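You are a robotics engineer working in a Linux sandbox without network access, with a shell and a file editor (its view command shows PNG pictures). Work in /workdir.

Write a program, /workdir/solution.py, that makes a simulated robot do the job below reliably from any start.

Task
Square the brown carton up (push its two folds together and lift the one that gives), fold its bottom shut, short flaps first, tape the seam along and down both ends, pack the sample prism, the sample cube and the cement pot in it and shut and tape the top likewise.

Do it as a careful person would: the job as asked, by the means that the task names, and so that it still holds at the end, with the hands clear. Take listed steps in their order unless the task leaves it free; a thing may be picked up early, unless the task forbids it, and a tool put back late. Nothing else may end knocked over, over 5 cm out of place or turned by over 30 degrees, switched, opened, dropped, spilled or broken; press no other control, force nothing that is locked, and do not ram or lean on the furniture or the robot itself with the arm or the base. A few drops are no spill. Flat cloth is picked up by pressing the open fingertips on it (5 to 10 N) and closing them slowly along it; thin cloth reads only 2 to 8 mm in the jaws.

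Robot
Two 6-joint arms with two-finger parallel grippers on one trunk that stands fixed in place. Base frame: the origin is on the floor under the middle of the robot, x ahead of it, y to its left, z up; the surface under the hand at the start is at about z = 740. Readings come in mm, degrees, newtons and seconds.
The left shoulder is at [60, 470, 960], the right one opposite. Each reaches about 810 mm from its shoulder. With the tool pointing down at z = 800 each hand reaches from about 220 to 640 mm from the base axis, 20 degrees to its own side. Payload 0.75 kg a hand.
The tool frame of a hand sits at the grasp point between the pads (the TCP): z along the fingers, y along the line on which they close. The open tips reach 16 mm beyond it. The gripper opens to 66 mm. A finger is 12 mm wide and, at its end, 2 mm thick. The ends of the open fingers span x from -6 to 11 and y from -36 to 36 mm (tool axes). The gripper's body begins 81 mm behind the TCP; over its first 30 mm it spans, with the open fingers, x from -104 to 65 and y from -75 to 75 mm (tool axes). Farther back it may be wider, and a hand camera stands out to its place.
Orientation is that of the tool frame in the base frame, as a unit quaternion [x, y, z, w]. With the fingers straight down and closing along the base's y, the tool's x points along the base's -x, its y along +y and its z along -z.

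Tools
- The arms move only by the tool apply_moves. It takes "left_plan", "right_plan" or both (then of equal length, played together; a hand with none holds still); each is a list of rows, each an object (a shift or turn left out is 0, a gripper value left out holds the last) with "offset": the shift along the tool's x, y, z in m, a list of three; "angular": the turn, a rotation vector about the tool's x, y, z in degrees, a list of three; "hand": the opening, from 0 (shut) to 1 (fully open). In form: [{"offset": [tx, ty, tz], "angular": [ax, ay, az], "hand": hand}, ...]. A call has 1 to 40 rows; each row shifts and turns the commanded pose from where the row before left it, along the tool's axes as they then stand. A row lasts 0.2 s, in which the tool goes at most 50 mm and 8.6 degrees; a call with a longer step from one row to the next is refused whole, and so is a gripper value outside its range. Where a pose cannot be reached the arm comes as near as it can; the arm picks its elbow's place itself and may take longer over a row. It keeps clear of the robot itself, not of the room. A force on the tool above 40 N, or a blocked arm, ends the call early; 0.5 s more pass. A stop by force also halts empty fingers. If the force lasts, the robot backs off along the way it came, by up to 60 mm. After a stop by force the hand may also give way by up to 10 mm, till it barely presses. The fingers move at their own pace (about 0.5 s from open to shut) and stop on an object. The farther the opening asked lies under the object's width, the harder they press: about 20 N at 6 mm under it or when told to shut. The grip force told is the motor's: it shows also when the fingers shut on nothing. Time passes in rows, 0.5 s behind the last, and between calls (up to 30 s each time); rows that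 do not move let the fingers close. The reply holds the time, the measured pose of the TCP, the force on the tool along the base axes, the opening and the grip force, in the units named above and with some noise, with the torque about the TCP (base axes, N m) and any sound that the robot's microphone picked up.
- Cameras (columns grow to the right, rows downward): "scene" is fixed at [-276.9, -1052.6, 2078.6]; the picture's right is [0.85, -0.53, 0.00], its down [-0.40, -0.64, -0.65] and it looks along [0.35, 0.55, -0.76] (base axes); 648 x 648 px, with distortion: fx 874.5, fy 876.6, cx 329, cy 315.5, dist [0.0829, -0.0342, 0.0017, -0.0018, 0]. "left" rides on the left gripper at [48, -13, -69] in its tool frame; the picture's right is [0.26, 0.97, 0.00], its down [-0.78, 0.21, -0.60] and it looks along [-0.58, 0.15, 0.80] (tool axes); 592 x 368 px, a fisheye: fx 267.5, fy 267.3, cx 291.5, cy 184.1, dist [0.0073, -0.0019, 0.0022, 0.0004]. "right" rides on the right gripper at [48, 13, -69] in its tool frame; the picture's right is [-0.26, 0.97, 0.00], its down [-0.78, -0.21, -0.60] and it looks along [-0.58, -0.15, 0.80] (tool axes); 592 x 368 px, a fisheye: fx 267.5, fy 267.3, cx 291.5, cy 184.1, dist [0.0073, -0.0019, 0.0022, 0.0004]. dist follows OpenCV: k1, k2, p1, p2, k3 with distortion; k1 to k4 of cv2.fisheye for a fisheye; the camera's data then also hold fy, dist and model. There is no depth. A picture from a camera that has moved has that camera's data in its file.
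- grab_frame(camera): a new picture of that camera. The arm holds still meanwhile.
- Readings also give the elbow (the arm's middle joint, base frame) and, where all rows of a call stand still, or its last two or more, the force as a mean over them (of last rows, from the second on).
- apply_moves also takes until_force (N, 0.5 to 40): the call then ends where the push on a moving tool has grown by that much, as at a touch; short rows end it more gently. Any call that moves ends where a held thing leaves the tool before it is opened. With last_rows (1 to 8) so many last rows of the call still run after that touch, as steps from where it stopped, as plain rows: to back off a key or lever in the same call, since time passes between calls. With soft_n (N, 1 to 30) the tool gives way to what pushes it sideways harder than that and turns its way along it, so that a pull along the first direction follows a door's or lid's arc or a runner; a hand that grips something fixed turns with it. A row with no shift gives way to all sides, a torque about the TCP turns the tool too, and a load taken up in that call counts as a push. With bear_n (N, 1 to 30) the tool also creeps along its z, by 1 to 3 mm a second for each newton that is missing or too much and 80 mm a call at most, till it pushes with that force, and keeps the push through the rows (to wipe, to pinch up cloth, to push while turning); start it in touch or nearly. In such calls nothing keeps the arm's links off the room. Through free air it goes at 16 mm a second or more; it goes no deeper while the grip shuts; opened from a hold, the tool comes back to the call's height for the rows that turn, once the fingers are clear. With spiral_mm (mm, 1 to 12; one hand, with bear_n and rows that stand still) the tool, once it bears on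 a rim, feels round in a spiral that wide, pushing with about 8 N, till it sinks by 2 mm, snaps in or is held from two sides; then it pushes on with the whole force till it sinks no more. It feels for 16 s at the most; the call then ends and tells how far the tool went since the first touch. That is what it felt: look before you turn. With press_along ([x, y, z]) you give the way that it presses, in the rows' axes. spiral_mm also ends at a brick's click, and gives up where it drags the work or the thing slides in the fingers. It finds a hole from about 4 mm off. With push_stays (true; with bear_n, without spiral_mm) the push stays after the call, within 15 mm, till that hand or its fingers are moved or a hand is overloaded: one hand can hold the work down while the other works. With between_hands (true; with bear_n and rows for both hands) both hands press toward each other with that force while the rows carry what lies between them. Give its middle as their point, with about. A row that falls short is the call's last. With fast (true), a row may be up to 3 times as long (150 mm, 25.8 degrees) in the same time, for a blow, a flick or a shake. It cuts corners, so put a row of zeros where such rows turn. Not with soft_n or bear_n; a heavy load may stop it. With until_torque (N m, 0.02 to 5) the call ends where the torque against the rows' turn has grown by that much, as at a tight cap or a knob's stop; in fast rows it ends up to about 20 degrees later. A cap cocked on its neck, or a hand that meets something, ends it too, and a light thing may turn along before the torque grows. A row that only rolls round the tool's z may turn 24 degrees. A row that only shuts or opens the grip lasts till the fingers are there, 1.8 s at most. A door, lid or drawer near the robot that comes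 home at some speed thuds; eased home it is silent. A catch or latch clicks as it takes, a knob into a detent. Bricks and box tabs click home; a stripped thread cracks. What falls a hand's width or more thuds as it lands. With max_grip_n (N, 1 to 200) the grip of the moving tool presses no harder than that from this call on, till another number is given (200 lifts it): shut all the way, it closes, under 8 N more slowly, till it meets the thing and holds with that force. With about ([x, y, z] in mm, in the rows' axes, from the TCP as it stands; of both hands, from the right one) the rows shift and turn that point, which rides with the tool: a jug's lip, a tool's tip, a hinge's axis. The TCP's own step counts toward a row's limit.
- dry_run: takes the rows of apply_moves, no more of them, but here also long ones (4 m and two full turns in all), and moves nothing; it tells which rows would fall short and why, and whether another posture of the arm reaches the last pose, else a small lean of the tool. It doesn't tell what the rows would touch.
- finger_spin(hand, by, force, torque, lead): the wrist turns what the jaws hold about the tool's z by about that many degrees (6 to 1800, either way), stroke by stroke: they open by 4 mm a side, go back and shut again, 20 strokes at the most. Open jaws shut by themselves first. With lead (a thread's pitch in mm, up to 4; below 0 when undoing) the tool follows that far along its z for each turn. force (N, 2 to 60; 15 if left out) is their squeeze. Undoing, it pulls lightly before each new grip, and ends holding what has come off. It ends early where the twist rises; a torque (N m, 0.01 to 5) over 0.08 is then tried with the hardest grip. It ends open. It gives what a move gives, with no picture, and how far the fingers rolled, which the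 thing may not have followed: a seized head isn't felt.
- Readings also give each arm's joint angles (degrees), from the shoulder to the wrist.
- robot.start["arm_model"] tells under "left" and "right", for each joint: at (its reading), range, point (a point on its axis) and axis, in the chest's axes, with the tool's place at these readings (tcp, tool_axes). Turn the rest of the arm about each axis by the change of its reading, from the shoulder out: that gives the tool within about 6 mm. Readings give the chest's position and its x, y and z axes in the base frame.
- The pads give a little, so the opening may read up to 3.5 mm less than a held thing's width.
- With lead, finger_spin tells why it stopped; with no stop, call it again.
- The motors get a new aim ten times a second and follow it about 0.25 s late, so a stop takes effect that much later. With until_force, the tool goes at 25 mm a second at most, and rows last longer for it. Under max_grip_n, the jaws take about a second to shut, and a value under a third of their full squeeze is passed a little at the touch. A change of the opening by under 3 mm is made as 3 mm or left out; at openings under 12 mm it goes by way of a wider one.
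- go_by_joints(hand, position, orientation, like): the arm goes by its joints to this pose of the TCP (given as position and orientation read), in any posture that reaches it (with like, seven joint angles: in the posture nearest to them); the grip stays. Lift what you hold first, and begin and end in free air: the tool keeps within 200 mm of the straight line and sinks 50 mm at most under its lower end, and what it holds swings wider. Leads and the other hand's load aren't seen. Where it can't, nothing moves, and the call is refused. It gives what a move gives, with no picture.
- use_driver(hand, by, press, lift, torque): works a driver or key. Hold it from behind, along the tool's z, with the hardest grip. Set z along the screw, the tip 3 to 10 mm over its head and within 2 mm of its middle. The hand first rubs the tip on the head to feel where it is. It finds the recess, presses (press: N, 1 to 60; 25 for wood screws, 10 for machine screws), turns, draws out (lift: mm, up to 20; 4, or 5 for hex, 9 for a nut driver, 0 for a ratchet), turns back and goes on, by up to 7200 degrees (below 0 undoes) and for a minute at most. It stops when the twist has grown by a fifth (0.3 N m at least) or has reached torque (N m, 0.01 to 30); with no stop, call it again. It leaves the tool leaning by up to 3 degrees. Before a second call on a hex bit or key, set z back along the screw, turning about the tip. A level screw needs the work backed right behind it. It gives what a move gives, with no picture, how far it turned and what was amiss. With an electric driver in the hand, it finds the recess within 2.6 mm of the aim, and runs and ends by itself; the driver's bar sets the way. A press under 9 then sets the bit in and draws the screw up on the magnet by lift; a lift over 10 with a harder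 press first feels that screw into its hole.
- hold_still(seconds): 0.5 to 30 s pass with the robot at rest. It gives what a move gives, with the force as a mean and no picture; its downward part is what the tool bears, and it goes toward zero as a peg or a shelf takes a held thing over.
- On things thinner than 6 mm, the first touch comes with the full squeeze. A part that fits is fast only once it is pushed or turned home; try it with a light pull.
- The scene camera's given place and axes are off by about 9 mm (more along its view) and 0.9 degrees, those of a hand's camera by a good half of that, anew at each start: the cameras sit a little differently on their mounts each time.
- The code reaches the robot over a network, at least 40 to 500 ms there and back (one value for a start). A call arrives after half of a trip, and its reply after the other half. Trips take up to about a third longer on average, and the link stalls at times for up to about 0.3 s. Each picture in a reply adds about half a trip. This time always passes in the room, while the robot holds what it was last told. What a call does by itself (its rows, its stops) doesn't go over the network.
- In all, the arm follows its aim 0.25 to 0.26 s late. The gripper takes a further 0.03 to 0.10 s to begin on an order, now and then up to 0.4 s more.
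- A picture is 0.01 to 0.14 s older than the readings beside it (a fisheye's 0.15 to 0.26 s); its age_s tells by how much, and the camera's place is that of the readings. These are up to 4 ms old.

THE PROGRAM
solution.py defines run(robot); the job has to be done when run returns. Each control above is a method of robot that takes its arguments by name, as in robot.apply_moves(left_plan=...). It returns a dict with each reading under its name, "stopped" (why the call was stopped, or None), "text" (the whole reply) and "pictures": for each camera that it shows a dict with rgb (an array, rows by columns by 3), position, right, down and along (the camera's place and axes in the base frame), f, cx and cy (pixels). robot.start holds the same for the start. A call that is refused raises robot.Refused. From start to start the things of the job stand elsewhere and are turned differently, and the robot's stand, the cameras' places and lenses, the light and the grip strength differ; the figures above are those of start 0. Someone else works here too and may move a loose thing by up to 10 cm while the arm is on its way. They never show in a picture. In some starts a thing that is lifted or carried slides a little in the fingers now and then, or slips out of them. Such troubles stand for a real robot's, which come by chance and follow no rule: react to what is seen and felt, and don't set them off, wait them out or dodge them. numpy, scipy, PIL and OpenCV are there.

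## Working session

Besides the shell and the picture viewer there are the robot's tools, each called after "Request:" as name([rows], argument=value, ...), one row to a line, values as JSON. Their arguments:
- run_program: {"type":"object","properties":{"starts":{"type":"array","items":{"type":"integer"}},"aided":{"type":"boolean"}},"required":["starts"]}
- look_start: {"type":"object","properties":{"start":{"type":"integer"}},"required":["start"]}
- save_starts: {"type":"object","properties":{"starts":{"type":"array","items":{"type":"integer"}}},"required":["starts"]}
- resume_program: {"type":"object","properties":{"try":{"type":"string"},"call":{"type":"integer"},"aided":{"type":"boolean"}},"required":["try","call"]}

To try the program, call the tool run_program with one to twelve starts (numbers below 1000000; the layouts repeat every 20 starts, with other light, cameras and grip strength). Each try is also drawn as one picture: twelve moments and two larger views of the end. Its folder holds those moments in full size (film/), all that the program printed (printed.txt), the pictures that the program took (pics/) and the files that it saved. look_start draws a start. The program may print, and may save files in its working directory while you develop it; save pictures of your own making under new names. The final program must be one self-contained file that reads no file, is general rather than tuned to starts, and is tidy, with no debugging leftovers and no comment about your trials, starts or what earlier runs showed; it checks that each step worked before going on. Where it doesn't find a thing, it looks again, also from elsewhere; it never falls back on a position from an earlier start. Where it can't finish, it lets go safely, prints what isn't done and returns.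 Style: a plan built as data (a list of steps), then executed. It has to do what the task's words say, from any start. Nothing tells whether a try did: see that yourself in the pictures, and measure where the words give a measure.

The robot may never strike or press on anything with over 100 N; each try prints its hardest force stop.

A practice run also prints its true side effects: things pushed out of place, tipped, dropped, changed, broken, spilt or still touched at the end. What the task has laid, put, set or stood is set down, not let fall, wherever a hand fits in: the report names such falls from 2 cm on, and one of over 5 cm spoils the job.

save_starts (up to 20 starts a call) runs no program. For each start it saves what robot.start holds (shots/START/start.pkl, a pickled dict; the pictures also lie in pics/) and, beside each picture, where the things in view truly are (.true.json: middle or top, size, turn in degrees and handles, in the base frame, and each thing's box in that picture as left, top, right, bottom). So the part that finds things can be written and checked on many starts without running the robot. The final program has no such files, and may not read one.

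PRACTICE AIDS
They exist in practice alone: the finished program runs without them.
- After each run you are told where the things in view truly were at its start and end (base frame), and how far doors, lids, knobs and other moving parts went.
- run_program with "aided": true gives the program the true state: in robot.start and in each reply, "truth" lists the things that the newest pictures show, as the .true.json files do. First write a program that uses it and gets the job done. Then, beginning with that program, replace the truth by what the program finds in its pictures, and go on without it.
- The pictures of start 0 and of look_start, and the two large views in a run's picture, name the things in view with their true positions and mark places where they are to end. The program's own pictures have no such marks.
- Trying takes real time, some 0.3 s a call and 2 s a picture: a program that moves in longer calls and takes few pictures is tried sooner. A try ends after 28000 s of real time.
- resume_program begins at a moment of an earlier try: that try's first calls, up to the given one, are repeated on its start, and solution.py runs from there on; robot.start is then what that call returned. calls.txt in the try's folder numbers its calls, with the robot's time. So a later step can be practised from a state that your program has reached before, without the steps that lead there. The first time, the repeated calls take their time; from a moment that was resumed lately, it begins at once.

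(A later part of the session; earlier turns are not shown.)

```bash
cd /workdir; dev/s 80; for s in 2 7; do grep agreement runs/080_start$s/log.txt | cut -c1-40; W=170 dev/l 80 $s "square" | grep -v "(130" | cut -c1-170 | head -36; done
```

```text
080_start2: [188] ===== square clock 311 cpu 27 | [322] end clock 540 cpu 47
     [322] TROUBLE the carton has not stayed open
     <run_path>.Trouble: the carton has not stayed open
080_start7: [194] ===== square clock 333 cpu 27 | [293] end clock 508 cpu 34
     [293] TROUBLE the carton has not stayed open
     <run_path>.Trouble: the carton has not stayed open
[116] agreement 0.95 0.99 24 errors [-0.
[188] ===== square clock 311 cpu 27
[200] carton lying [276.63 -99.08] -105.92 shear 2.2 [0 0 0 0] (18, 'lr', 96, 0.97) front wall [277. -99. 742.] | true [282, -102, 742] yaw -107 tilt 0 2 0 None 0 0
[211] feel left [1.6 2.2 1.9 2. 1.2 0.3 2.3 0.1 2.1 4.1] -3.91
[216] feel right [0.3 1.3 1.3 2.1 3.6] 5.63
[224] carton lying [336.53 -67.69] -92.78 shear 2.2 [0 0 0 0] (18, 'lr', 113, 0.99) front wall [337. -68. 742.] | true [341, -71, 742] yaw -93 tilt 0 2 0 0 0 0
[231] carton lying [337.21 -67.81] -92.92 shear 2.2 [0 0 0 0] (18, 'lr', 91, 0.98) front wall [337. -68. 742.] | true [341, -71, 742] yaw -93 tilt 0 2 0 0 0 0
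[242] feel left [0. 2. 1.3 1.4 1.1 1.3 1.9 2.1 2.2 4.2] -3.77
[247] feel right [-0.3 -0.4 0. 2. 3.5] 5.52
[255] carton lying [330.38 -70.52] -89.44 shear 2.2 [0 0 0 0] (18, 'lr', 103, 0.99) front wall [330. -71. 742.] | true [334, -73, 742] yaw -90 tilt 0 2 0 0 0 0
[263] carton lying [332.58 -70.92] -89.8 shear 2.2 [0 0 0 0] (18, 'lr', 83, 0.97) front wall [333. -71. 742.] | true [334, -73, 742] yaw -90 tilt 0 2 0 0 0 0
[273] feel right [0.7 0.9 1.4 1.4 1.4 2.4 4.6] 2.63
[280] squeeze 12.33 [-119.75 -2.64 -0.1 ] [289.64 -0.03 11.74]
[281] raised 20 miss -2.7 [-121.07 -2.67 -0.82] [280.04 -1.93 61.29] [335, -273, 770] now 19.2
[282] raised 40 miss -2.09 [-120.39 -2.73 -0.93] [251.72 -1.72 112.63] [335, -260, 796] now 39
[283] raised 78 miss -1.39 [-121.33 -2.37 -0.69] [155.26 -0.99 171.91] [335, -212, 826] now 78.3
[293] carton lying [332.94 -61.86] -89.92 shear 20.79 [ 0 1 -1 0] (18, 'lr', 184, 0.96) front wall [333. -62. 742.] | true [339, -65, 742] yaw -90 tilt 0 OLD3 20.4 0 0 0 
[301] carton lying [335.53 -62.33] -90.43 shear 20.84 [-1 0 -1 0] (18, 'lr', 100, 0.84) front wall [336. -62. 742.] | true [339, -65, 742] yaw -90 tilt 0 20.4 0 0 0 0
[310] feel right [4.5 6.9 8.3] 14.26
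[310] astride [114.91 4.5 183.23] [342, -189, 828] now 86
[322] carton lying [334.71 -66.47] -89.17 shear 59.57 [ 2 2 -1 0] (18, 'lr', 179, 0.76) front wall [335. -66. 742.] | true [340, -70, 742] yaw -90 tilt 0 59 0 0 0 0
[322] carton lying [345.57 -44.32] -94 shear 2.2 [-1 0 -1 0] (18, 'lr', 12, 0.04) front wall [346. -44. 742.] | true [340, -70, 742] yaw -90 tilt 0 59 0 0 0 0
[322] carton lying [346.67 -44.33] -94.48 shear 3.65 [-1 0 0 0] (18, 'lr', 11, 0.03) front wall [347. -44. 742.] | true [340, -70, 742] yaw -90 tilt 0 59 0 0 0 0
[322] carton lying [343.29 -46.55] -94.21 shear 24.93 [-1 0 -1 0] (18, 'lr', 6, 0.02) front wall [343. -47. 742.] | true [340, -70, 742] yaw -90 tilt 0 59 0 0 0 0
[322] carton lying [335.03 -65.9 ] -89.13 shear 58.94 [ 0 -1 -2 0] (18, 'lr', 158, 0.62) front wall [335. -66. 742.] | true [340, -70, 742] yaw -90 tilt 0 59 0 0 0 0
[322] carton lying [334.74 -66.15] -89.19 shear 59.47 [ 2 2 -1 0] (18, 'lr', 176, 0.75) front wall [335. -66. 742.] | true [340, -70, 742] yaw -90 tilt 0 59 0 0 0 0
[322] carton lying [334.63 -66.53] -89.18 shear 59.6 [2 2 0 0] (18, 'lr', 179, 0.76) front wall [335. -67. 742.] | true [340, -70, 742] yaw -90 tilt 0 59 0 0 0 0
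[322] carton lying [334.71 -66.47] -89.2 shear 59.62 [ 2 2 -1 0] (18, 'lr', 181, 0.77) front wall [335. -66. 742.] | true [340, -70, 742] yaw -90 tilt 0 59 0 0 0 0
[322] TROUBLE the carton has not stayed open
[322] Traceback (most recent call last):
<run_path>.Trouble: the carton has not stayed open
[322] end clock 540 cpu 47
[107] agreement 0.95 0.99 24 errors [ 0.
[194] ===== square clock 333 cpu 27
[206] carton lying [ 314.93 -140.7 ] -80.79 shear 2.2 [0 0 0 0] (18, 'lr', 241, 0.93) front wall [ 315. -141. 742.] | true [307, -143, 742] yaw -81 tilt 0 2 0 0? 0 0
[215] feel left [ 1.2 1.2 -0.8 1.7 1.2 1.2 0.6 2.7] -1.34
[220] feel right [0.4 0.3 0.2 1.7 3.5] 5.46
[228] carton lying [ 336.62 -140.05] -90.86 shear 2.2 [0 0 0 0] (18, 'lr', 301, 0.99) front wall [ 337. -140. 742.] | true [329, -143, 742] yaw -91 tilt 0 2 0 0? 0 0
[236] carton lying [ 336.65 -141.02] -90.9 shear 2.2 [0 0 0 0] (18, 'lr', 350, 1) front wall [ 337. -141. 742.] | true [329, -143, 742] yaw -91 tilt 0 2 0 0 0 0
[247] feel right [0.3 0.9 1. 0.6 0.6 2.7 4.4] 2.42
[252] squeeze 12.12 [-120.56 -3.53 2.28] [290.28 -2.42 14.09]
[253] raised 20 miss -2.6 [-119.55 -2.72 2.48] [282.09 -3.36 61.65] [325, -344, 769] now 18.9
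[254] raised 40 miss -1.82 [-120.47 -3.43 0.9 ] [252.27 -1.86 113.31] [327, -329, 796] now 39
[255] raised 78 miss -0.2 [-120.96 -3.12 0.19] [157.54 -0.91 171.97] [328, -283, 826] now 78.2
[264] carton lying [ 339.19 -135.06] -90.84 shear 20.69 [ 5 1 -1 1] (18, 'lr', 308, 0.99) front wall [ 339. -135. 742.] | true [331, -137, 742] yaw -91 tilt 0 20.3 0 0 0 
[271] carton lying [ 338.95 -134.92] -90.68 shear 20.6 [8 1 0 1] (18, 'lr', 307, 0.97) front wall [ 339. -135. 742.] | true [331, -137, 742] yaw -91 tilt 0 20.3 0 0 0 0
[281] feel right [ 5.9 6.8 8.6 11.2] 15.18
[281] astride [114.89 4.43 184.15] [333, -261, 828] now 86.9
[293] carton lying [ 333.34 -133.16] -90.3 shear 56.91 [13 4 -3 -1] (18, 'lr', 332, 0.99) front wall [ 333. -133. 742.] | true [327, -134, 742] yaw -91 tilt 0 56.3 0 0 0 
[293] TROUBLE the carton has not stayed open
[293] Traceback (most recent call last):
<run_path>.Trouble: the carton has not stayed open
[293] end clock 508 cpu 34
```

```bash
cd /workdir; wc -l src/*.py; cat src/g_carton.py
```

```text
   155 src/a_head.py
   431 src/b_arm.py
   289 src/c_vision.py
   268 src/d_things.py
   174 src/e_job.py
   252 src/f_goods.py
   338 src/g_carton.py
   206 src/h_tape.py
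    47 src/z_plan.py
  2160 total
# -------------------------------------------------------------------------------------- carton

def sheet_path(job):
    """Base poses through which the flat carton can slide to its spot, well clear of the gun."""
    start, goal = job.carton.base, job.spot("lying")
    middle = pose(HALF_WIDE * X)
    A, B = start @ middle, goal @ middle
    rim = [(u, v, 0) for u in np.linspace(-120, 290, 15) for v in (-142, -70, 0, 70, 142)]
    rated = []
    for left, early in itertools.product((0, 30, 60), (0, 0.5, 1)):
        via = pose(A[:3, 3] + (0.5 + early / 2) * (B[:3, 3] - A[:3, 3]) + left * Y, blend(A, B, 0.5 - early / 2)[:3, :3])
        path = [blend(P, Q, t) @ inv(middle) for P, Q in ((A, via), (via, B)) for t in (0.25, 0.5, 0.75, 1)]
        room = room_from([GUN.bounds(job.gun)], apply(np.array(path), rim)).min()
        rated.append((min(room, 15) - 0.03 * left - early, [start] + path))
    return max(rated, key=lambda r: r[0])[1]


def slide_grips(job, path):
    """For each hand that can follow, its poses with the fingertips on the flat carton along a path."""
    grips = {}
    for side, offsets in (("left", (-85, -45, 0)), ("right", (250, 210, 170))):
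        arm, rated = job.arms[side], []
        for u, v, down in itertools.product(offsets, (0, -35, 35), (88, 75, 62, 52, 43)):
            points = apply(np.array(path), [(u, v, 10)])[:, 0]
            toward = unit((points.mean(0) - shoulder(side)) * (1, 1, 0))
            poses = np.array([pointing(point, toward, down) for point in points])
            q = arm.joints(poses)
            if max(map(arm.stretch, poses)) < REACH and easy(q).all() and points[:, 0].min() > job.edges[0] + 12:
                room = job.clearance(side, q, ignore=("carton", "table", "beyond")).min()
                rated.append((min(room, 15) + 0.2 * down - 0.03 * abs(u - offsets[0]) - 0.03 * abs(v), poses))
        if rated:
            grips[side] = max(rated, key=lambda r: r[0])[1]
    if not grips:
        raise Trouble("the flat carton is out of reach")
    return grips


def slide_into_place(job, slack=0):
    """Slides the flat carton to where both hands can work on it."""
    for _ in range(6):
        off = job.carton.base[:3, 3] - job.spot("lying")[:3, 3]
        if abs(off[0] - 2.5) < 7.5 + slack / 2 and abs(off[1]) < 12 + slack and gap(job.carton.base, job.spot("lying"))[1] < 2.5 + slack / 5:
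            return
        above = (65 + 170 * sind(job.carton.shear)) * Z
        job.approach(lambda _: {side: shifted(poses[0], above) for side, poses in slide_grips(job, sheet_path(job)).items()})
        path = sheet_path(job)
        grips = slide_grips(job, path)
        job.move(**{side: [shifted(poses[0], 12 * Z)] for side, poses in grips.items()})
        grips = {side: pose((job.feel(side, poses[0]) - 1) * Z) @ poses for side, poses in grips.items()}
        job.move(speed=8, **{side: (poses[0], -7 * Z) for side, poses in grips.items()})
        job.move(speed=10, turn=3, **{side: [(B, 3.3 * unit(B[:3, 3] - A[:3, 3]) - 7 * Z) for A, B in zip(poses, poses[1:])]
                                      for side, poses in grips.items()})
        job.move(speed=10, **{side: [(poses[-1], -3 * Z), shifted(poses[-1], 5 * Z), shifted(poses[-1], above + 20 * Z)]
                              for side, poses in grips.items()})
        job.carton = job.carton._replace(base=path[-1])
        job.measure_carton(*grips)
    raise Trouble("the flat carton does not come to its place")


SQUEEZE_HEIGHTS = (9.7, 11.2, 8.2, 12.5)                # over the table, of the fingertip that is to lift the right fold
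# The right wall's angle and the squeeze between the folds, in stages after each of which the lift is checked.
RAISING = (((5, 15), (10, 14), (15, 12), (20, 10)), ((30, 8), (40, 6)), ((50, 5), (60, 4), (70, 3), (78, 3)))
ASTRIDE = 33.0                                          # the opening of the fingers that bend the walls


def at_left_fold(carton, u, z):
    return pointing(apply(carton.base, (u, 0, z)), carton.along, 50, roll=-90)


def at_right_fold(carton, u, z, down=70):
    return pointing(apply(carton.base, (u, 0, z)), -carton.along, down, roll=90)


def on_arc(angle):
    """Where the right fold is, along and above the base, with the right wall raised by an angle."""
    return 122 + 170 * cosd(angle), 4.5 + 170 * sind(angle)


def astride(carton, angle, above=0.0, back=0.0):
    """The right hand with one finger on the right wall, raised by an angle, and the other on the top."""
    down = 62 + max(angle - 90, 0) / 5
    u, z = 120 + 170 * cosd(angle) + BOARD, 2 * BOARD + 170 * sind(angle) + above
    u -= ASTRIDE * (sind(down) / 2 + cosd(down) * cosd(max(angle, down)) / sind(max(angle, down)))
    return at_right_fold(carton, u + back * cosd(down), z - ASTRIDE / 2 * cosd(down) + back * sind(down), down)


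def come_to_folds(job):
    """Sets the left fingertips down at the left fold, and has the right hand wait over the right one."""
    def waiting(carton):
        return {"left": at_left_fold(carton, -150, 90), "right": astride(carton, carton.shear, back=100)}

    job.approach(waiting)
    job.move(left=at_left_fold(job.carton, -146, 14))
    job.settle("left", at_left_fold(job.carton, -134, 3))


def raise_fold(job, height):
    """Pushes the two folds together, lifts the right one and lets it sink back as far as it will."""
    carton = job.carton
    along, stop = carton.along, at_left_fold(carton, -122, 0)
    job.move(right=at_right_fold(carton, 312, 22))
    height += job.feel("right", at_right_fold(carton, 306, 0))
    trim = job.settle("right", at_right_fold(carton, 299, height), axes=(0, 0, 1))
    pusher = shifted(at_right_fold(carton, 292, height), trim)
    job.move(speed=8, rest=2, left=(at_left_fold(carton, -122, 1), 2 * along), right=(pusher, -2 * along))
    job.move(speed=8, left=(stop, 2 * along - 6 * Z))
    job.move(speed=8, rest=3, left=(stop, 15 * along - 6 * Z), right=(pusher, -15 * along))
    log('  squeeze', height, apply(inv(carton.base), job.left.tip), apply(inv(carton.base), job.right.tip))  #dev
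    for stage in RAISING:
        left, right = [], []
        for angle, force in stage:
            u, z = on_arc(angle)
            line = unit((u + 120) * along + (z - 4) * Z)
            left.append((stop, force * (line @ along) * along - 6 * Z))
            right.append((at_right_fold(carton, u, z, 70 - angle / 10), -force * line))
        job.move(speed=8, left=left, right=right)
        miss = norm(job.right.tip - job.left.tip) - norm(apply(right[-1][0], FINGERTIP) - apply(stop, FINGERTIP))
        log('  raised', angle, 'miss', miss, apply(inv(carton.base), job.left.tip), apply(inv(carton.base), job.right.tip), brief('right wall'))  #dev
        if not -12 < miss < 10:
            break
    sinking = [at_right_fold(carton, *on_arc(lower), 70 - lower / 10) for lower in range(angle - 10, 20, -10)]
    job.move(speed=10, left=at_left_fold(carton, -126, 4), right=sinking + [at_right_fold(carton, 325, min(z, 70))])
    job.move(left=at_left_fold(carton, -150, 90), right=at_right_fold(carton, 325, 160))


def bend_walls(job):
    """Leads the raised fold on, far beyond square, so that the walls spring back to about square."""
    carton, along = job.carton, job.carton.along
    job.grip("right", ASTRIDE / 66)
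    job.move(speed=8, left=[at_left_fold(carton, -122, 1), (at_left_fold(carton, -122, 0), 2 * along - 6 * Z)],
             right=[astride(carton, carton.shear, 3, back) for back in (25, 3)])
    job.move(speed=8, right=[(astride(carton, angle, 2), -3 * along) for angle in np.linspace(carton.shear, 86, 8)])
    trim = job.feel("right", astride(carton, 86), -3 * along)
    log('  astride', apply(inv(carton.base), job.right.tip), brief('right wall'))  #dev
    if trim < -7:
        raise Trouble("the raised fold has slipped from the fingers")
    job.move(speed=8, right=(astride(carton, 87, trim), -3 * along - 10 * Z))
    job.move(speed=20, left=[at_left_fold(carton, u, z) for u, z in ((-140, 20), (-160, 100), (-260, 230))])
    job.move(speed=8, rest=3, right=[(astride(carton, angle, trim), -2 * along - force * Z)
                                     for angle, force in ((95, 9), (105, 6), (115, 4), (125, 3), (135, 3))])
    job.move(speed=8, right=[astride(carton, angle, trim + 2) for angle in range(125, 50, -10)] + [astride(carton, 60, 30, 50)])


def look_at_tube(job):
    """Measures the lying carton, however far it stands open."""
    job.look_round_carton(guesses=[job.carton] + [job.carton._replace(shear=shear) for shear in (FLAT, 12, 24, 36, 50, 64, 78)])


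def square_up(job):
    """Opens the flat carton to a tube that stands about square by itself."""
    for height in SQUEEZE_HEIGHTS:
        if job.carton.shear > 4.5:
            break
        slide_into_place(job)
        come_to_folds(job)
        raise_fold(job, height)
        job.carton = job.carton._replace(shear=24)
        look_at_tube(job)
    if job.carton.shear <= 4.5:
        raise Trouble("the right fold does not come up")
    if job.carton.shear < 62:
        slide_into_place(job, 25)
        come_to_folds(job)
        bend_walls(job)
        job.carton = job.carton._replace(shear=75)
        look_at_tube(job)
    if job.carton.shear < 62:
        raise Trouble("the carton has not stayed open")


def pinch(place, along, roll, down, spread=0, force=0):
    """Both hands' poses and pushes with the fingertips on the short walls, to either side of a place."""
    return {side: (pointing(place + sign * (124 + spread) * along, -sign * along, down, roll * sign), -sign * force * along)
            for side, sign in SIGN.items()}


def turn_between_hands(job, point, rolls, down, opening, pivot, goal):
    """Lifts the carton by a point on its short walls, turns it away from the robot and sets it down as `goal`."""
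    def hands(*stops):
        legs = [pinch(place, along, roll, down, spread, force) for place, along, roll, spread, force in stops]
        return {side: [leg[side] for leg in legs] for side in SIDES}

    def waiting(carton):
        poses = pinch(apply(carton.frame, point) + 130 * Z, carton.along, rolls[0], down, 55)
        return {side: T for side, (T, _) in poses.items()}

    job.approach(waiting, opening, wrist_up=True)
    start, along, force = apply(job.carton.frame, point), job.carton.along, 9.5
    job.move(**hands((start, along, rolls[0], 40, 0)))
    job.measure_carton(*SIDES)
    start, along = apply(job.carton.frame, point), job.carton.along
    job.move(speed=6, rest=2, **hands((start, along, rolls[0], 12, 0), (start, along, rolls[0], 0, 0), (start, along, rolls[0], 0, force)))
    log('  pinched', job.left.tip - start, job.right.tip - start)  #dev
    turn = goal.base[:3, :3] @ spin(0, rolls[0] - rolls[1]) @ job.carton.base[:3, :3].T
    end = goal.frame[:3, 3] + turn @ (start - job.carton.frame[:3, 3]) * (1, 0, 1)
    pivot = vec(pivot[0], (start[1] + end[1]) / 2, pivot[1])
    job.carton = None
    rolling = [(pivot, goal.along, roll, 0, force) for roll in np.linspace(*rolls, 4)]
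    job.move(speed=14, **hands((start + 35 * Z, along, rolls[0], 0, force), *rolling, (end + 28 * Z, goal.along, rolls[1], 0, force)))
    log('  turned', job.left.tip - end, job.right.tip - end)  #dev
    job.move(speed=5, rest=2, **hands((end - 4 * Z, goal.along, rolls[1], 0, force)))
    job.move(speed=6, **hands((end - 4 * Z, goal.along, rolls[1], 0, 0), (end, goal.along, rolls[1], 25, 0)))
    job.move(**hands((end + 190 * Z, goal.along, rolls[1], 50, 0)))
    job.carton = goal
    job.look_round_carton()


def stand_bottom_up(job):
    point = vec(28 * cosd(job.carton.shear) / sind(job.carton.shear), 28, 0)
    turn_between_hands(job, point, (-90, 0), 0, 1, (350, 942), Carton(job.spot("bottom up"), "bottom up", 86))


def turn_upright(job):
    goal = Carton(job.spot("upright"), "upright", 180 - SQUARE, OPEN, SHUT)
    turn_between_hands(job, -38 * Z, (-85, 95), 5, 0, (352, 915), goal)


TOP, SEAM_FORCE = 57.3, 13.0                            # the shut flaps' height over the middle; what holds them
CREASE_ANGLES, CREASE_MOMENTS = (0, 12, 30, 60, 90, 160), vec(0, 200, 330, 420, 450, 500)    # N mm, of a long flap
# How a fingertip leads a flap: where on it, and with what heading (from the carton's x), dip and roll of the hand.
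Stroke = namedtuple("Stroke", "flap offset radius bearing dips roll")
FOLD_LEFT = Stroke(LEFT, 0, 60, 0, (35, 58, 69, 85), 0)
FOLD_RIGHT = Stroke(RIGHT, 0, 60, 180, (35, 58, 69, 85), 0)
HOLD_LEFT = Stroke(LEFT, 42, 40, 0, (33, 33, 33, 33), 0)
FOLD_NEAR = Stroke(NEAR, 10, 66, 70, (33, 45, 45, 45), 90)
FOLD_FAR = Stroke(FAR, -10, 56, 210, (50, 50, 50, 50), 0)
EASE_FAR = FOLD_FAR._replace(offset=0, radius=74)       # takes less force, for a carton that is not pushed back


def on_flap(job, side, stroke, angle, force=0.0, away=0.0, above=0.0):
    """The pose that has a fingertip on a flap at an angle, and a push that folds the flap on."""
    flap = job.carton.flap_frame(stroke.flap, angle)
    point = apply(flap, (stroke.offset, -3.3 - away, stroke.radius)) + above * Z
    bearing, dip = yaw_of(job.carton.base) + stroke.bearing, np.interp(angle, (0, 90, 130, 160), stroke.dips)
    T = job.arms[side].within_reach(lambda turn: pointing(point, heading(bearing - turn), dip, stroke.roll))
    return T, force * flap[:3, 1]


def come_to_flaps(job, **strokes):
    """Brings shut fingertips to just outside standing flaps."""
    job.approach(lambda _: {side: on_flap(job, side, stroke, 0, away=55, above=45)[0] for side, stroke in strokes.items()})
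    job.move(**{side: [on_flap(job, side, stroke, 0, away=away)[0] for away in (40, 14)] for side, stroke in strokes.items()})


def fold(job, angles, **strokes):
    """Leads flaps through angles; each hand pushes as much more or less as it takes to keep up."""
    extra = dict.fromkeys(strokes, 0.0)
    for angle in angles:
        for _ in range(4):
            aims = {side: on_flap(job, side, stroke, angle, 1) for side, stroke in strokes.items()}
            forces = {side: np.interp(angle, CREASE_ANGLES, CREASE_MOMENTS) * (0.7 if stroke.flap % 2 else 1) / stroke.radius
                      for side, stroke in strokes.items()}
            job.move(speed=9, **{side: (T, max(forces[side] + extra[side], 0) * normal) for side, (T, normal) in aims.items()})
            lags = {side: (apply(T, FINGERTIP) - job.arms[side].tip) @ normal for side, (T, normal) in aims.items()}
            log('  fold', angle, *[f"{s[0]} lag {lags[s]:.1f} f {forces[s] + extra[s]:.1f} e {job.arms[s].tip - apply(aims[s][0], FINGERTIP)}" for s in aims], *flaps('top' if job.carton.stance == 'upright' else 'bottom'), brief('brown carton'))  #dev
            for side, (_, normal) in aims.items():
                extra[side] = np.clip(extra[side] + 0.6 * lags[side] / (job.arms[side].compliance(normal) + 0.7), -3, 4.5)
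            if max(lags.values()) > 14:
                raise Trouble(f"a flap does not fold to {angle} degrees")
            if max(lags.values()) < 4.5:
                break


def let_spring_back(job, **strokes):
    job.move(speed=12, **{side: [on_flap(job, side, stroke, angle)[0] for angle in (130, 110, 90, 70, 50)]
                          for side, stroke in strokes.items()})
    job.move(**{side: on_flap(job, side, stroke, 0, away=50, above=70)[0] for side, stroke in strokes.items()})


def set_flaps(job, angle, *flaps):
    upper = job.carton.upper.copy()
    upper[list(flaps)] = angle
    job.carton = job.carton._replace(upper=upper)


def hold_seam(job):
    """Slides the left fingertips from the near flap onto the seam, so that they hold both long flaps alone."""
    across, ahead, nudge = FOLD_NEAR._replace(radius=92.5), job.carton.frame[:3, 1], 0.7
    job.move(speed=6, right=on_flap(job, "right", FOLD_FAR, 90, 11))
    job.move(speed=5, left=on_flap(job, "left", FOLD_NEAR, 84, 5))
    for angle, force in ((85, 4), (90, SEAM_FORCE)):
        T, push = on_flap(job, "left", across, angle, force)
        for _ in range(5):
            job.move(speed=5, left=(T, push + nudge * ahead))
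            log('  crossing', nudge, apply(inv(job.carton.frame), job.left.tip))  #dev
            short = (apply(T, FINGERTIP) - job.left.tip) @ ahead
            if short < 3:
                break
            nudge += min(0.15 * short, 1)
        nudge = min(nudge, 0.7) + np.clip(0.15 * short, -1.2, 0)
    job.move(speed=5, left=(T, push))
    job.move(speed=8, right=on_flap(job, "right", FOLD_FAR, 65)[0])
    job.shift("right", 70 * Z + 80 * job.carton.along)
    set_flaps(job, 90, NEAR, FAR)
    job.carton = job.carton._replace(shear=SQUARE if job.carton.stance == "bottom up" else 180 - SQUARE)
    job.grip("right", 1)
    views = job.look_round_carton(("right",))
    tip = apply(inv(job.carton.frame), job.left.tip)
    log('  held', tip)  #dev
    if tip[2] > TOP + 7 or any(job.carton.shows_raised(views, flap, job.gun) for flap in (NEAR, FAR)):
        raise Trouble("the long flaps are not held shut")


SHORT_ANGLES, LONG_ANGLES = (0, 15, 30, 45, 60, 75, 90), (0, 8, 16, 24, 32, 42, 54, 66, 78, 88)
OVER_ANGLES = (105, 120, 135, 146, 152, 152)


def shut_bottom(job):
    """The empty carton slides easily, so opposite flaps are folded together; the short ones far in, so that they stay."""
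    come_to_flaps(job, left=FOLD_LEFT, right=FOLD_RIGHT)
    fold(job, SHORT_ANGLES + OVER_ANGLES, left=FOLD_LEFT, right=FOLD_RIGHT)
    let_spring_back(job, left=FOLD_LEFT, right=FOLD_RIGHT)
    set_flaps(job, 90, LEFT, RIGHT)
    come_to_flaps(job, left=FOLD_NEAR, right=FOLD_FAR)
    fold(job, LONG_ANGLES, left=FOLD_NEAR, right=FOLD_FAR)
    hold_seam(job)


def shut_top(job):
    """The goods leave room to fold only the right short flap far in; the left one is held till the far flap lies on it."""
    come_to_flaps(job, left=HOLD_LEFT, right=FOLD_RIGHT)
    fold(job, SHORT_ANGLES, left=HOLD_LEFT, right=FOLD_RIGHT)
    job.move(speed=5, left=on_flap(job, "left", HOLD_LEFT, 92, 8))
    fold(job, OVER_ANGLES, right=FOLD_RIGHT)
    let_spring_back(job, right=FOLD_RIGHT)
    set_flaps(job, 90, LEFT, RIGHT)
    come_to_flaps(job, right=EASE_FAR)
    job.move(speed=5, left=(job.left.goal, 2 * job.carton.frame[:3, 1] - 12 * Z))
    fold(job, LONG_ANGLES, right=EASE_FAR)
    job.move(speed=5, right=[on_flap(job, "right", FOLD_FAR, 88, 7), on_flap(job, "right", FOLD_FAR, 90, 11)])
    job.move(speed=5, left=(job.left.goal, -3 * Z))
    job.shift("left", 15 * Z, 115 * Z - 60 * job.carton.along, speed=15)
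    set_flaps(job, 90, FAR)
    come_to_flaps(job, left=FOLD_NEAR)
    fold(job, LONG_ANGLES, left=FOLD_NEAR)
    hold_seam(job)
```

```bash
cd /workdir; cat src/z_plan.py; cat src/e_job.py
```

```text
# ---------------------------------------------------------------------------------------- plan

Step = namedtuple("Step", "name action arguments", defaults=((),))
PLAN = [
    Step("calibrate", calibrate),
    Step("survey", survey),
    Step("make room", make_room),
    Step("square", square_up),
    Step("stand", stand_bottom_up),
    Step("shut bottom", shut_bottom),
    Step("take gun", take_gun),
    Step("tape bottom", tape_seam),
    Step("gun back", put_gun_back),
    Step("check bottom", check_tape),
    Step("turn upright", turn_upright),
    Step("pack prism", pack, (PRISM,)),
    Step("pack cube", pack, (CUBE,)),
    Step("pack pot", pack, (POT,)),
    Step("shut top", shut_top),
    Step("take gun again", take_gun),
    Step("tape top", tape_seam),
    Step("gun back again", put_gun_back),
    Step("check top", check_tape),
    Step("hands clear", Job.go_home),
]


def back_off(job, side):
    """Draws a hand back from whatever it is at."""
    if side not in job.holds:
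        job.grip(side, 1)
    job.shift(side, -70 * job.arms[side].goal[:3, 2])


def run(robot):
    job = Job(robot)
    for number, step in enumerate(PLAN):
        if skip_step(job, number, step): continue  #dev
        try:
            step.action(job, *step.arguments)
        except Trouble as trouble:
            log('TROUBLE', trouble)  #dev
            if not step.name.startswith(("pack", "make")) or job.holds:
                raise
            back_off(job, "left")
            step.action(job, *step.arguments)

# ------------------------------------------------------------------------------ what is known

GOODS_PLANE = TopView((190, 760), (-200, 440), 3)
# Where the cameras look for the goods and for the gun, and from above where.
GOODS_OUTLOOKS = (((320, 20), (300, 50)), ((310, 230), (290, 240)), ((530, 240), (480, 260)),
                  ((560, 50), (470, 120)), ((430, 140), (390, 170)))
GUN_OUTLOOKS = (((450, -560), (400, -500)), ((450, -620), (400, -700)))


class Job(Rig):
    """The rig with what is known of the things."""

    def __init__(self, robot):
        super().__init__(robot)
        self.left, self.right = self.arms.values()
        self.unknown = {}                               # regions in which things may stand unseen
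        self.edges = None                               # the table's least x and greatest y
        self.carton = None
        self.places = {}                                # of the goods on the table
        self.packed = {}                                # of the goods in the carton, in its base's frame
        self.gun = self.gun_home = None                 # where the gun lies, and where it lay at first
        self.holds = {}                                 # of held things, in the tool frame
        self.seat = None                                # the held gun's pose there when it bears no load

    def obstacles(self):
        boxes = {**super().obstacles(), **self.unknown}
        boxes.update({good.name: good.solid.bounds(self.places[good.name]) for good in GOODS if good.name in self.places})
        if self.carton:
            boxes["carton"] = self.carton.bounds
        if self.gun is not None:
            boxes["gun"] = GUN.bounds(self.gun)
        return boxes

    def spot(self, stance):
        """The base pose at which both arms can work on the carton in a stance."""
        x = np.clip(self.edges[0] + 85, 332, 345)
        if stance == "lying":
            gun, half = GUN.bounds(self.gun_home)
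            return level(x, np.clip(gun[1, 3] + np.abs(gun[1, :3]) @ half + 355, -140, -70), TABLE, -90)
        return level(x, -130, TABLE, -90) if stance == "bottom up" else level(x - 3, -80, TABLE, -90)

    def tour(self, side, outlooks, attempt):
        """Pictures of the table from above; each further attempt looks from other places."""
        aside = 70 * min(attempt, 1) * heading(100 + 130 * attempt)
        views = [self.look("scene")]
        for target, wish in outlooks:
            try:
                views.append(self.look_at(side, vec(*target, TABLE), vec(*wish, 1065) + aside))
            except Trouble:
                continue
        return views

    def find_goods(self, goods):
        for good in goods:
            self.places.pop(good.name, None)
        self.unknown["low"] = (pose((500, 0, TABLE)), vec(500, 900, 60))
        for attempt in range(3):
            views = self.tour("left", GOODS_OUTLOOKS, attempt)
            self.edges = self.edges or find_table_edges(views)
            for good in goods:
                others = [(other, self.places[other.name]) for other in GOODS if other.name in self.places]
                if good.name not in self.places and (place := find_good(views, good, GOODS_PLANE, others)) is not None:
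                    self.places[good.name] = place
                    truth_place(good.name, place)  #dev
            missing = [good.name for good in goods if good.name not in self.places]
            if not missing:
                del self.unknown["low"]
                return
        raise Trouble(f"the {' and the '.join(missing)} cannot be found")

    def find_gun(self):
        for attempt in range(3):
            place = find_gun(self.tour("right", GUN_OUTLOOKS, attempt))
            if place is not None:
                self.gun = place
                truth_place('blue tape gun', place)  #dev
                return
        raise Trouble("the tape gun cannot be found")

    def measure_carton(self, *hands, guesses=None):
        """Measures the carton with the scene camera and the cameras of hands, as they stand; gives the pictures."""
        views = [self.look(camera) for camera in ("scene",) + hands]
        best, share = None, 0.58
        for reach, guess in itertools.product((18, 130), guesses or [self.carton]):
            carton, found = guess.fitted(views, reach)
            truth_carton(carton, found, reach, hands)  #dev
            expected = 0.1 * (not guesses and gap(carton.frame, guess.frame)[0] < 8)
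            if found.share + expected > share and found.count > 25:
                best, share = carton, found.share + expected + 0.02
            if share > 0.8:
                break
        if best is None:
            raise Trouble("the carton is not to be seen as expected")
        self.carton = best
        return views

    def look_round_carton(self, sides=SIDES, guesses=None):
        """Measures the carton from well above its ends."""
        centre = (guesses or [self.carton])[0].frame[:3, 3]
        for attempt in range(2):
            for side in sides:
                self.face(side, centre, centre + (60 * attempt, -(230 - 70 * attempt) * SIGN[side], 300))
            try:
                return self.measure_carton(*sides, guesses=guesses)
            except Trouble:
                if attempt:
                    raise

    def approach(self, poses, opening=0, wrist_up=False):
        """Takes hands to poses(carton), and measures the carton from there until it stays as expected."""
        for _ in range(3):
            before, targets = self.carton.frame, poses(self.carton)
            for side, T in targets.items():
                if opening is not None and abs(self.arms[side].width / 66 - opening) > 0.1:
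                    self.grip(side, opening)
                self.travel(side, T, wrist_up)
            try:
                self.measure_carton(*targets)
            except Trouble:
                self.look_round_carton(tuple(targets))
                continue
            distance, angle = gap(before, self.carton.frame)
            if distance < 15 and angle < 6:
                return
        raise Trouble("the carton does not stay in its place")


def calibrate(job):
    """Finds the flat carton, and by many looks at it the errors of arms and cameras."""
    job.unknown["beyond"] = (pose((650, 0, 870)), vec(200, 900, 140))
    for side, arm in job.arms.items():
        job.swing(side, np.maximum(arm.q - (0, 12, 0, 0, 0, 0), LIMITS[:, 0] + 5))
    job.go_home()
    views = [job.look("scene")]
    for side in SIDES:
        views.append(job.look_at(side, vec(380, -180 - 60 * SIGN[side], TABLE), vec(300, -180 - 150 * SIGN[side], 1180)))
        job.go_home(side)
    sheet = find_sheet(views[:1] * 2 + views)
    far = apply(sheet, grid((-120, 290), (142,), (0,)))[:, 0].max()
    job.unknown = {"beyond": (pose((far + 300, -250, 870)), vec(300, 350, 140)), "low": (pose((500, 0, TABLE)), vec(500, 900, 60))}
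    calibration = Calibration(job, sheet)
    for view in views:
        calibration.add(calibration.update(view))
    for side in SIDES:
        sights = 0
        for q in itertools.islice(calibration.postures(side), 18):
            try:
                job.travel(side, q)
            except Trouble:
                continue
            sights += calibration.add(job.look(side))
            if sights == 10:
                break
        job.go_home(side)
        if sights < 6:
            raise Trouble(f"the {side} camera has too few sights of the carton")
    calibration.add(job.look("scene"))
    agreement = calibration.agreement()  #dev
    kept = calibration.weed()
    log('agreement', agreement.min(), agreement.mean(), len(agreement), 'errors', job.left.errors, job.right.errors, calibration.x[36:])  #dev
    if not (kept[0] and kept[-1] and kept.mean() > 0.85):
        raise Trouble("the sights of the carton disagree")
    job.carton = Carton(calibration.sheet)
    truth_carton(job.carton)  #dev


def survey(job):
    job.find_goods(GOODS)
    job.go_home("left")
    job.find_gun()
    job.gun_home = job.gun
    job.go_home("right")
```

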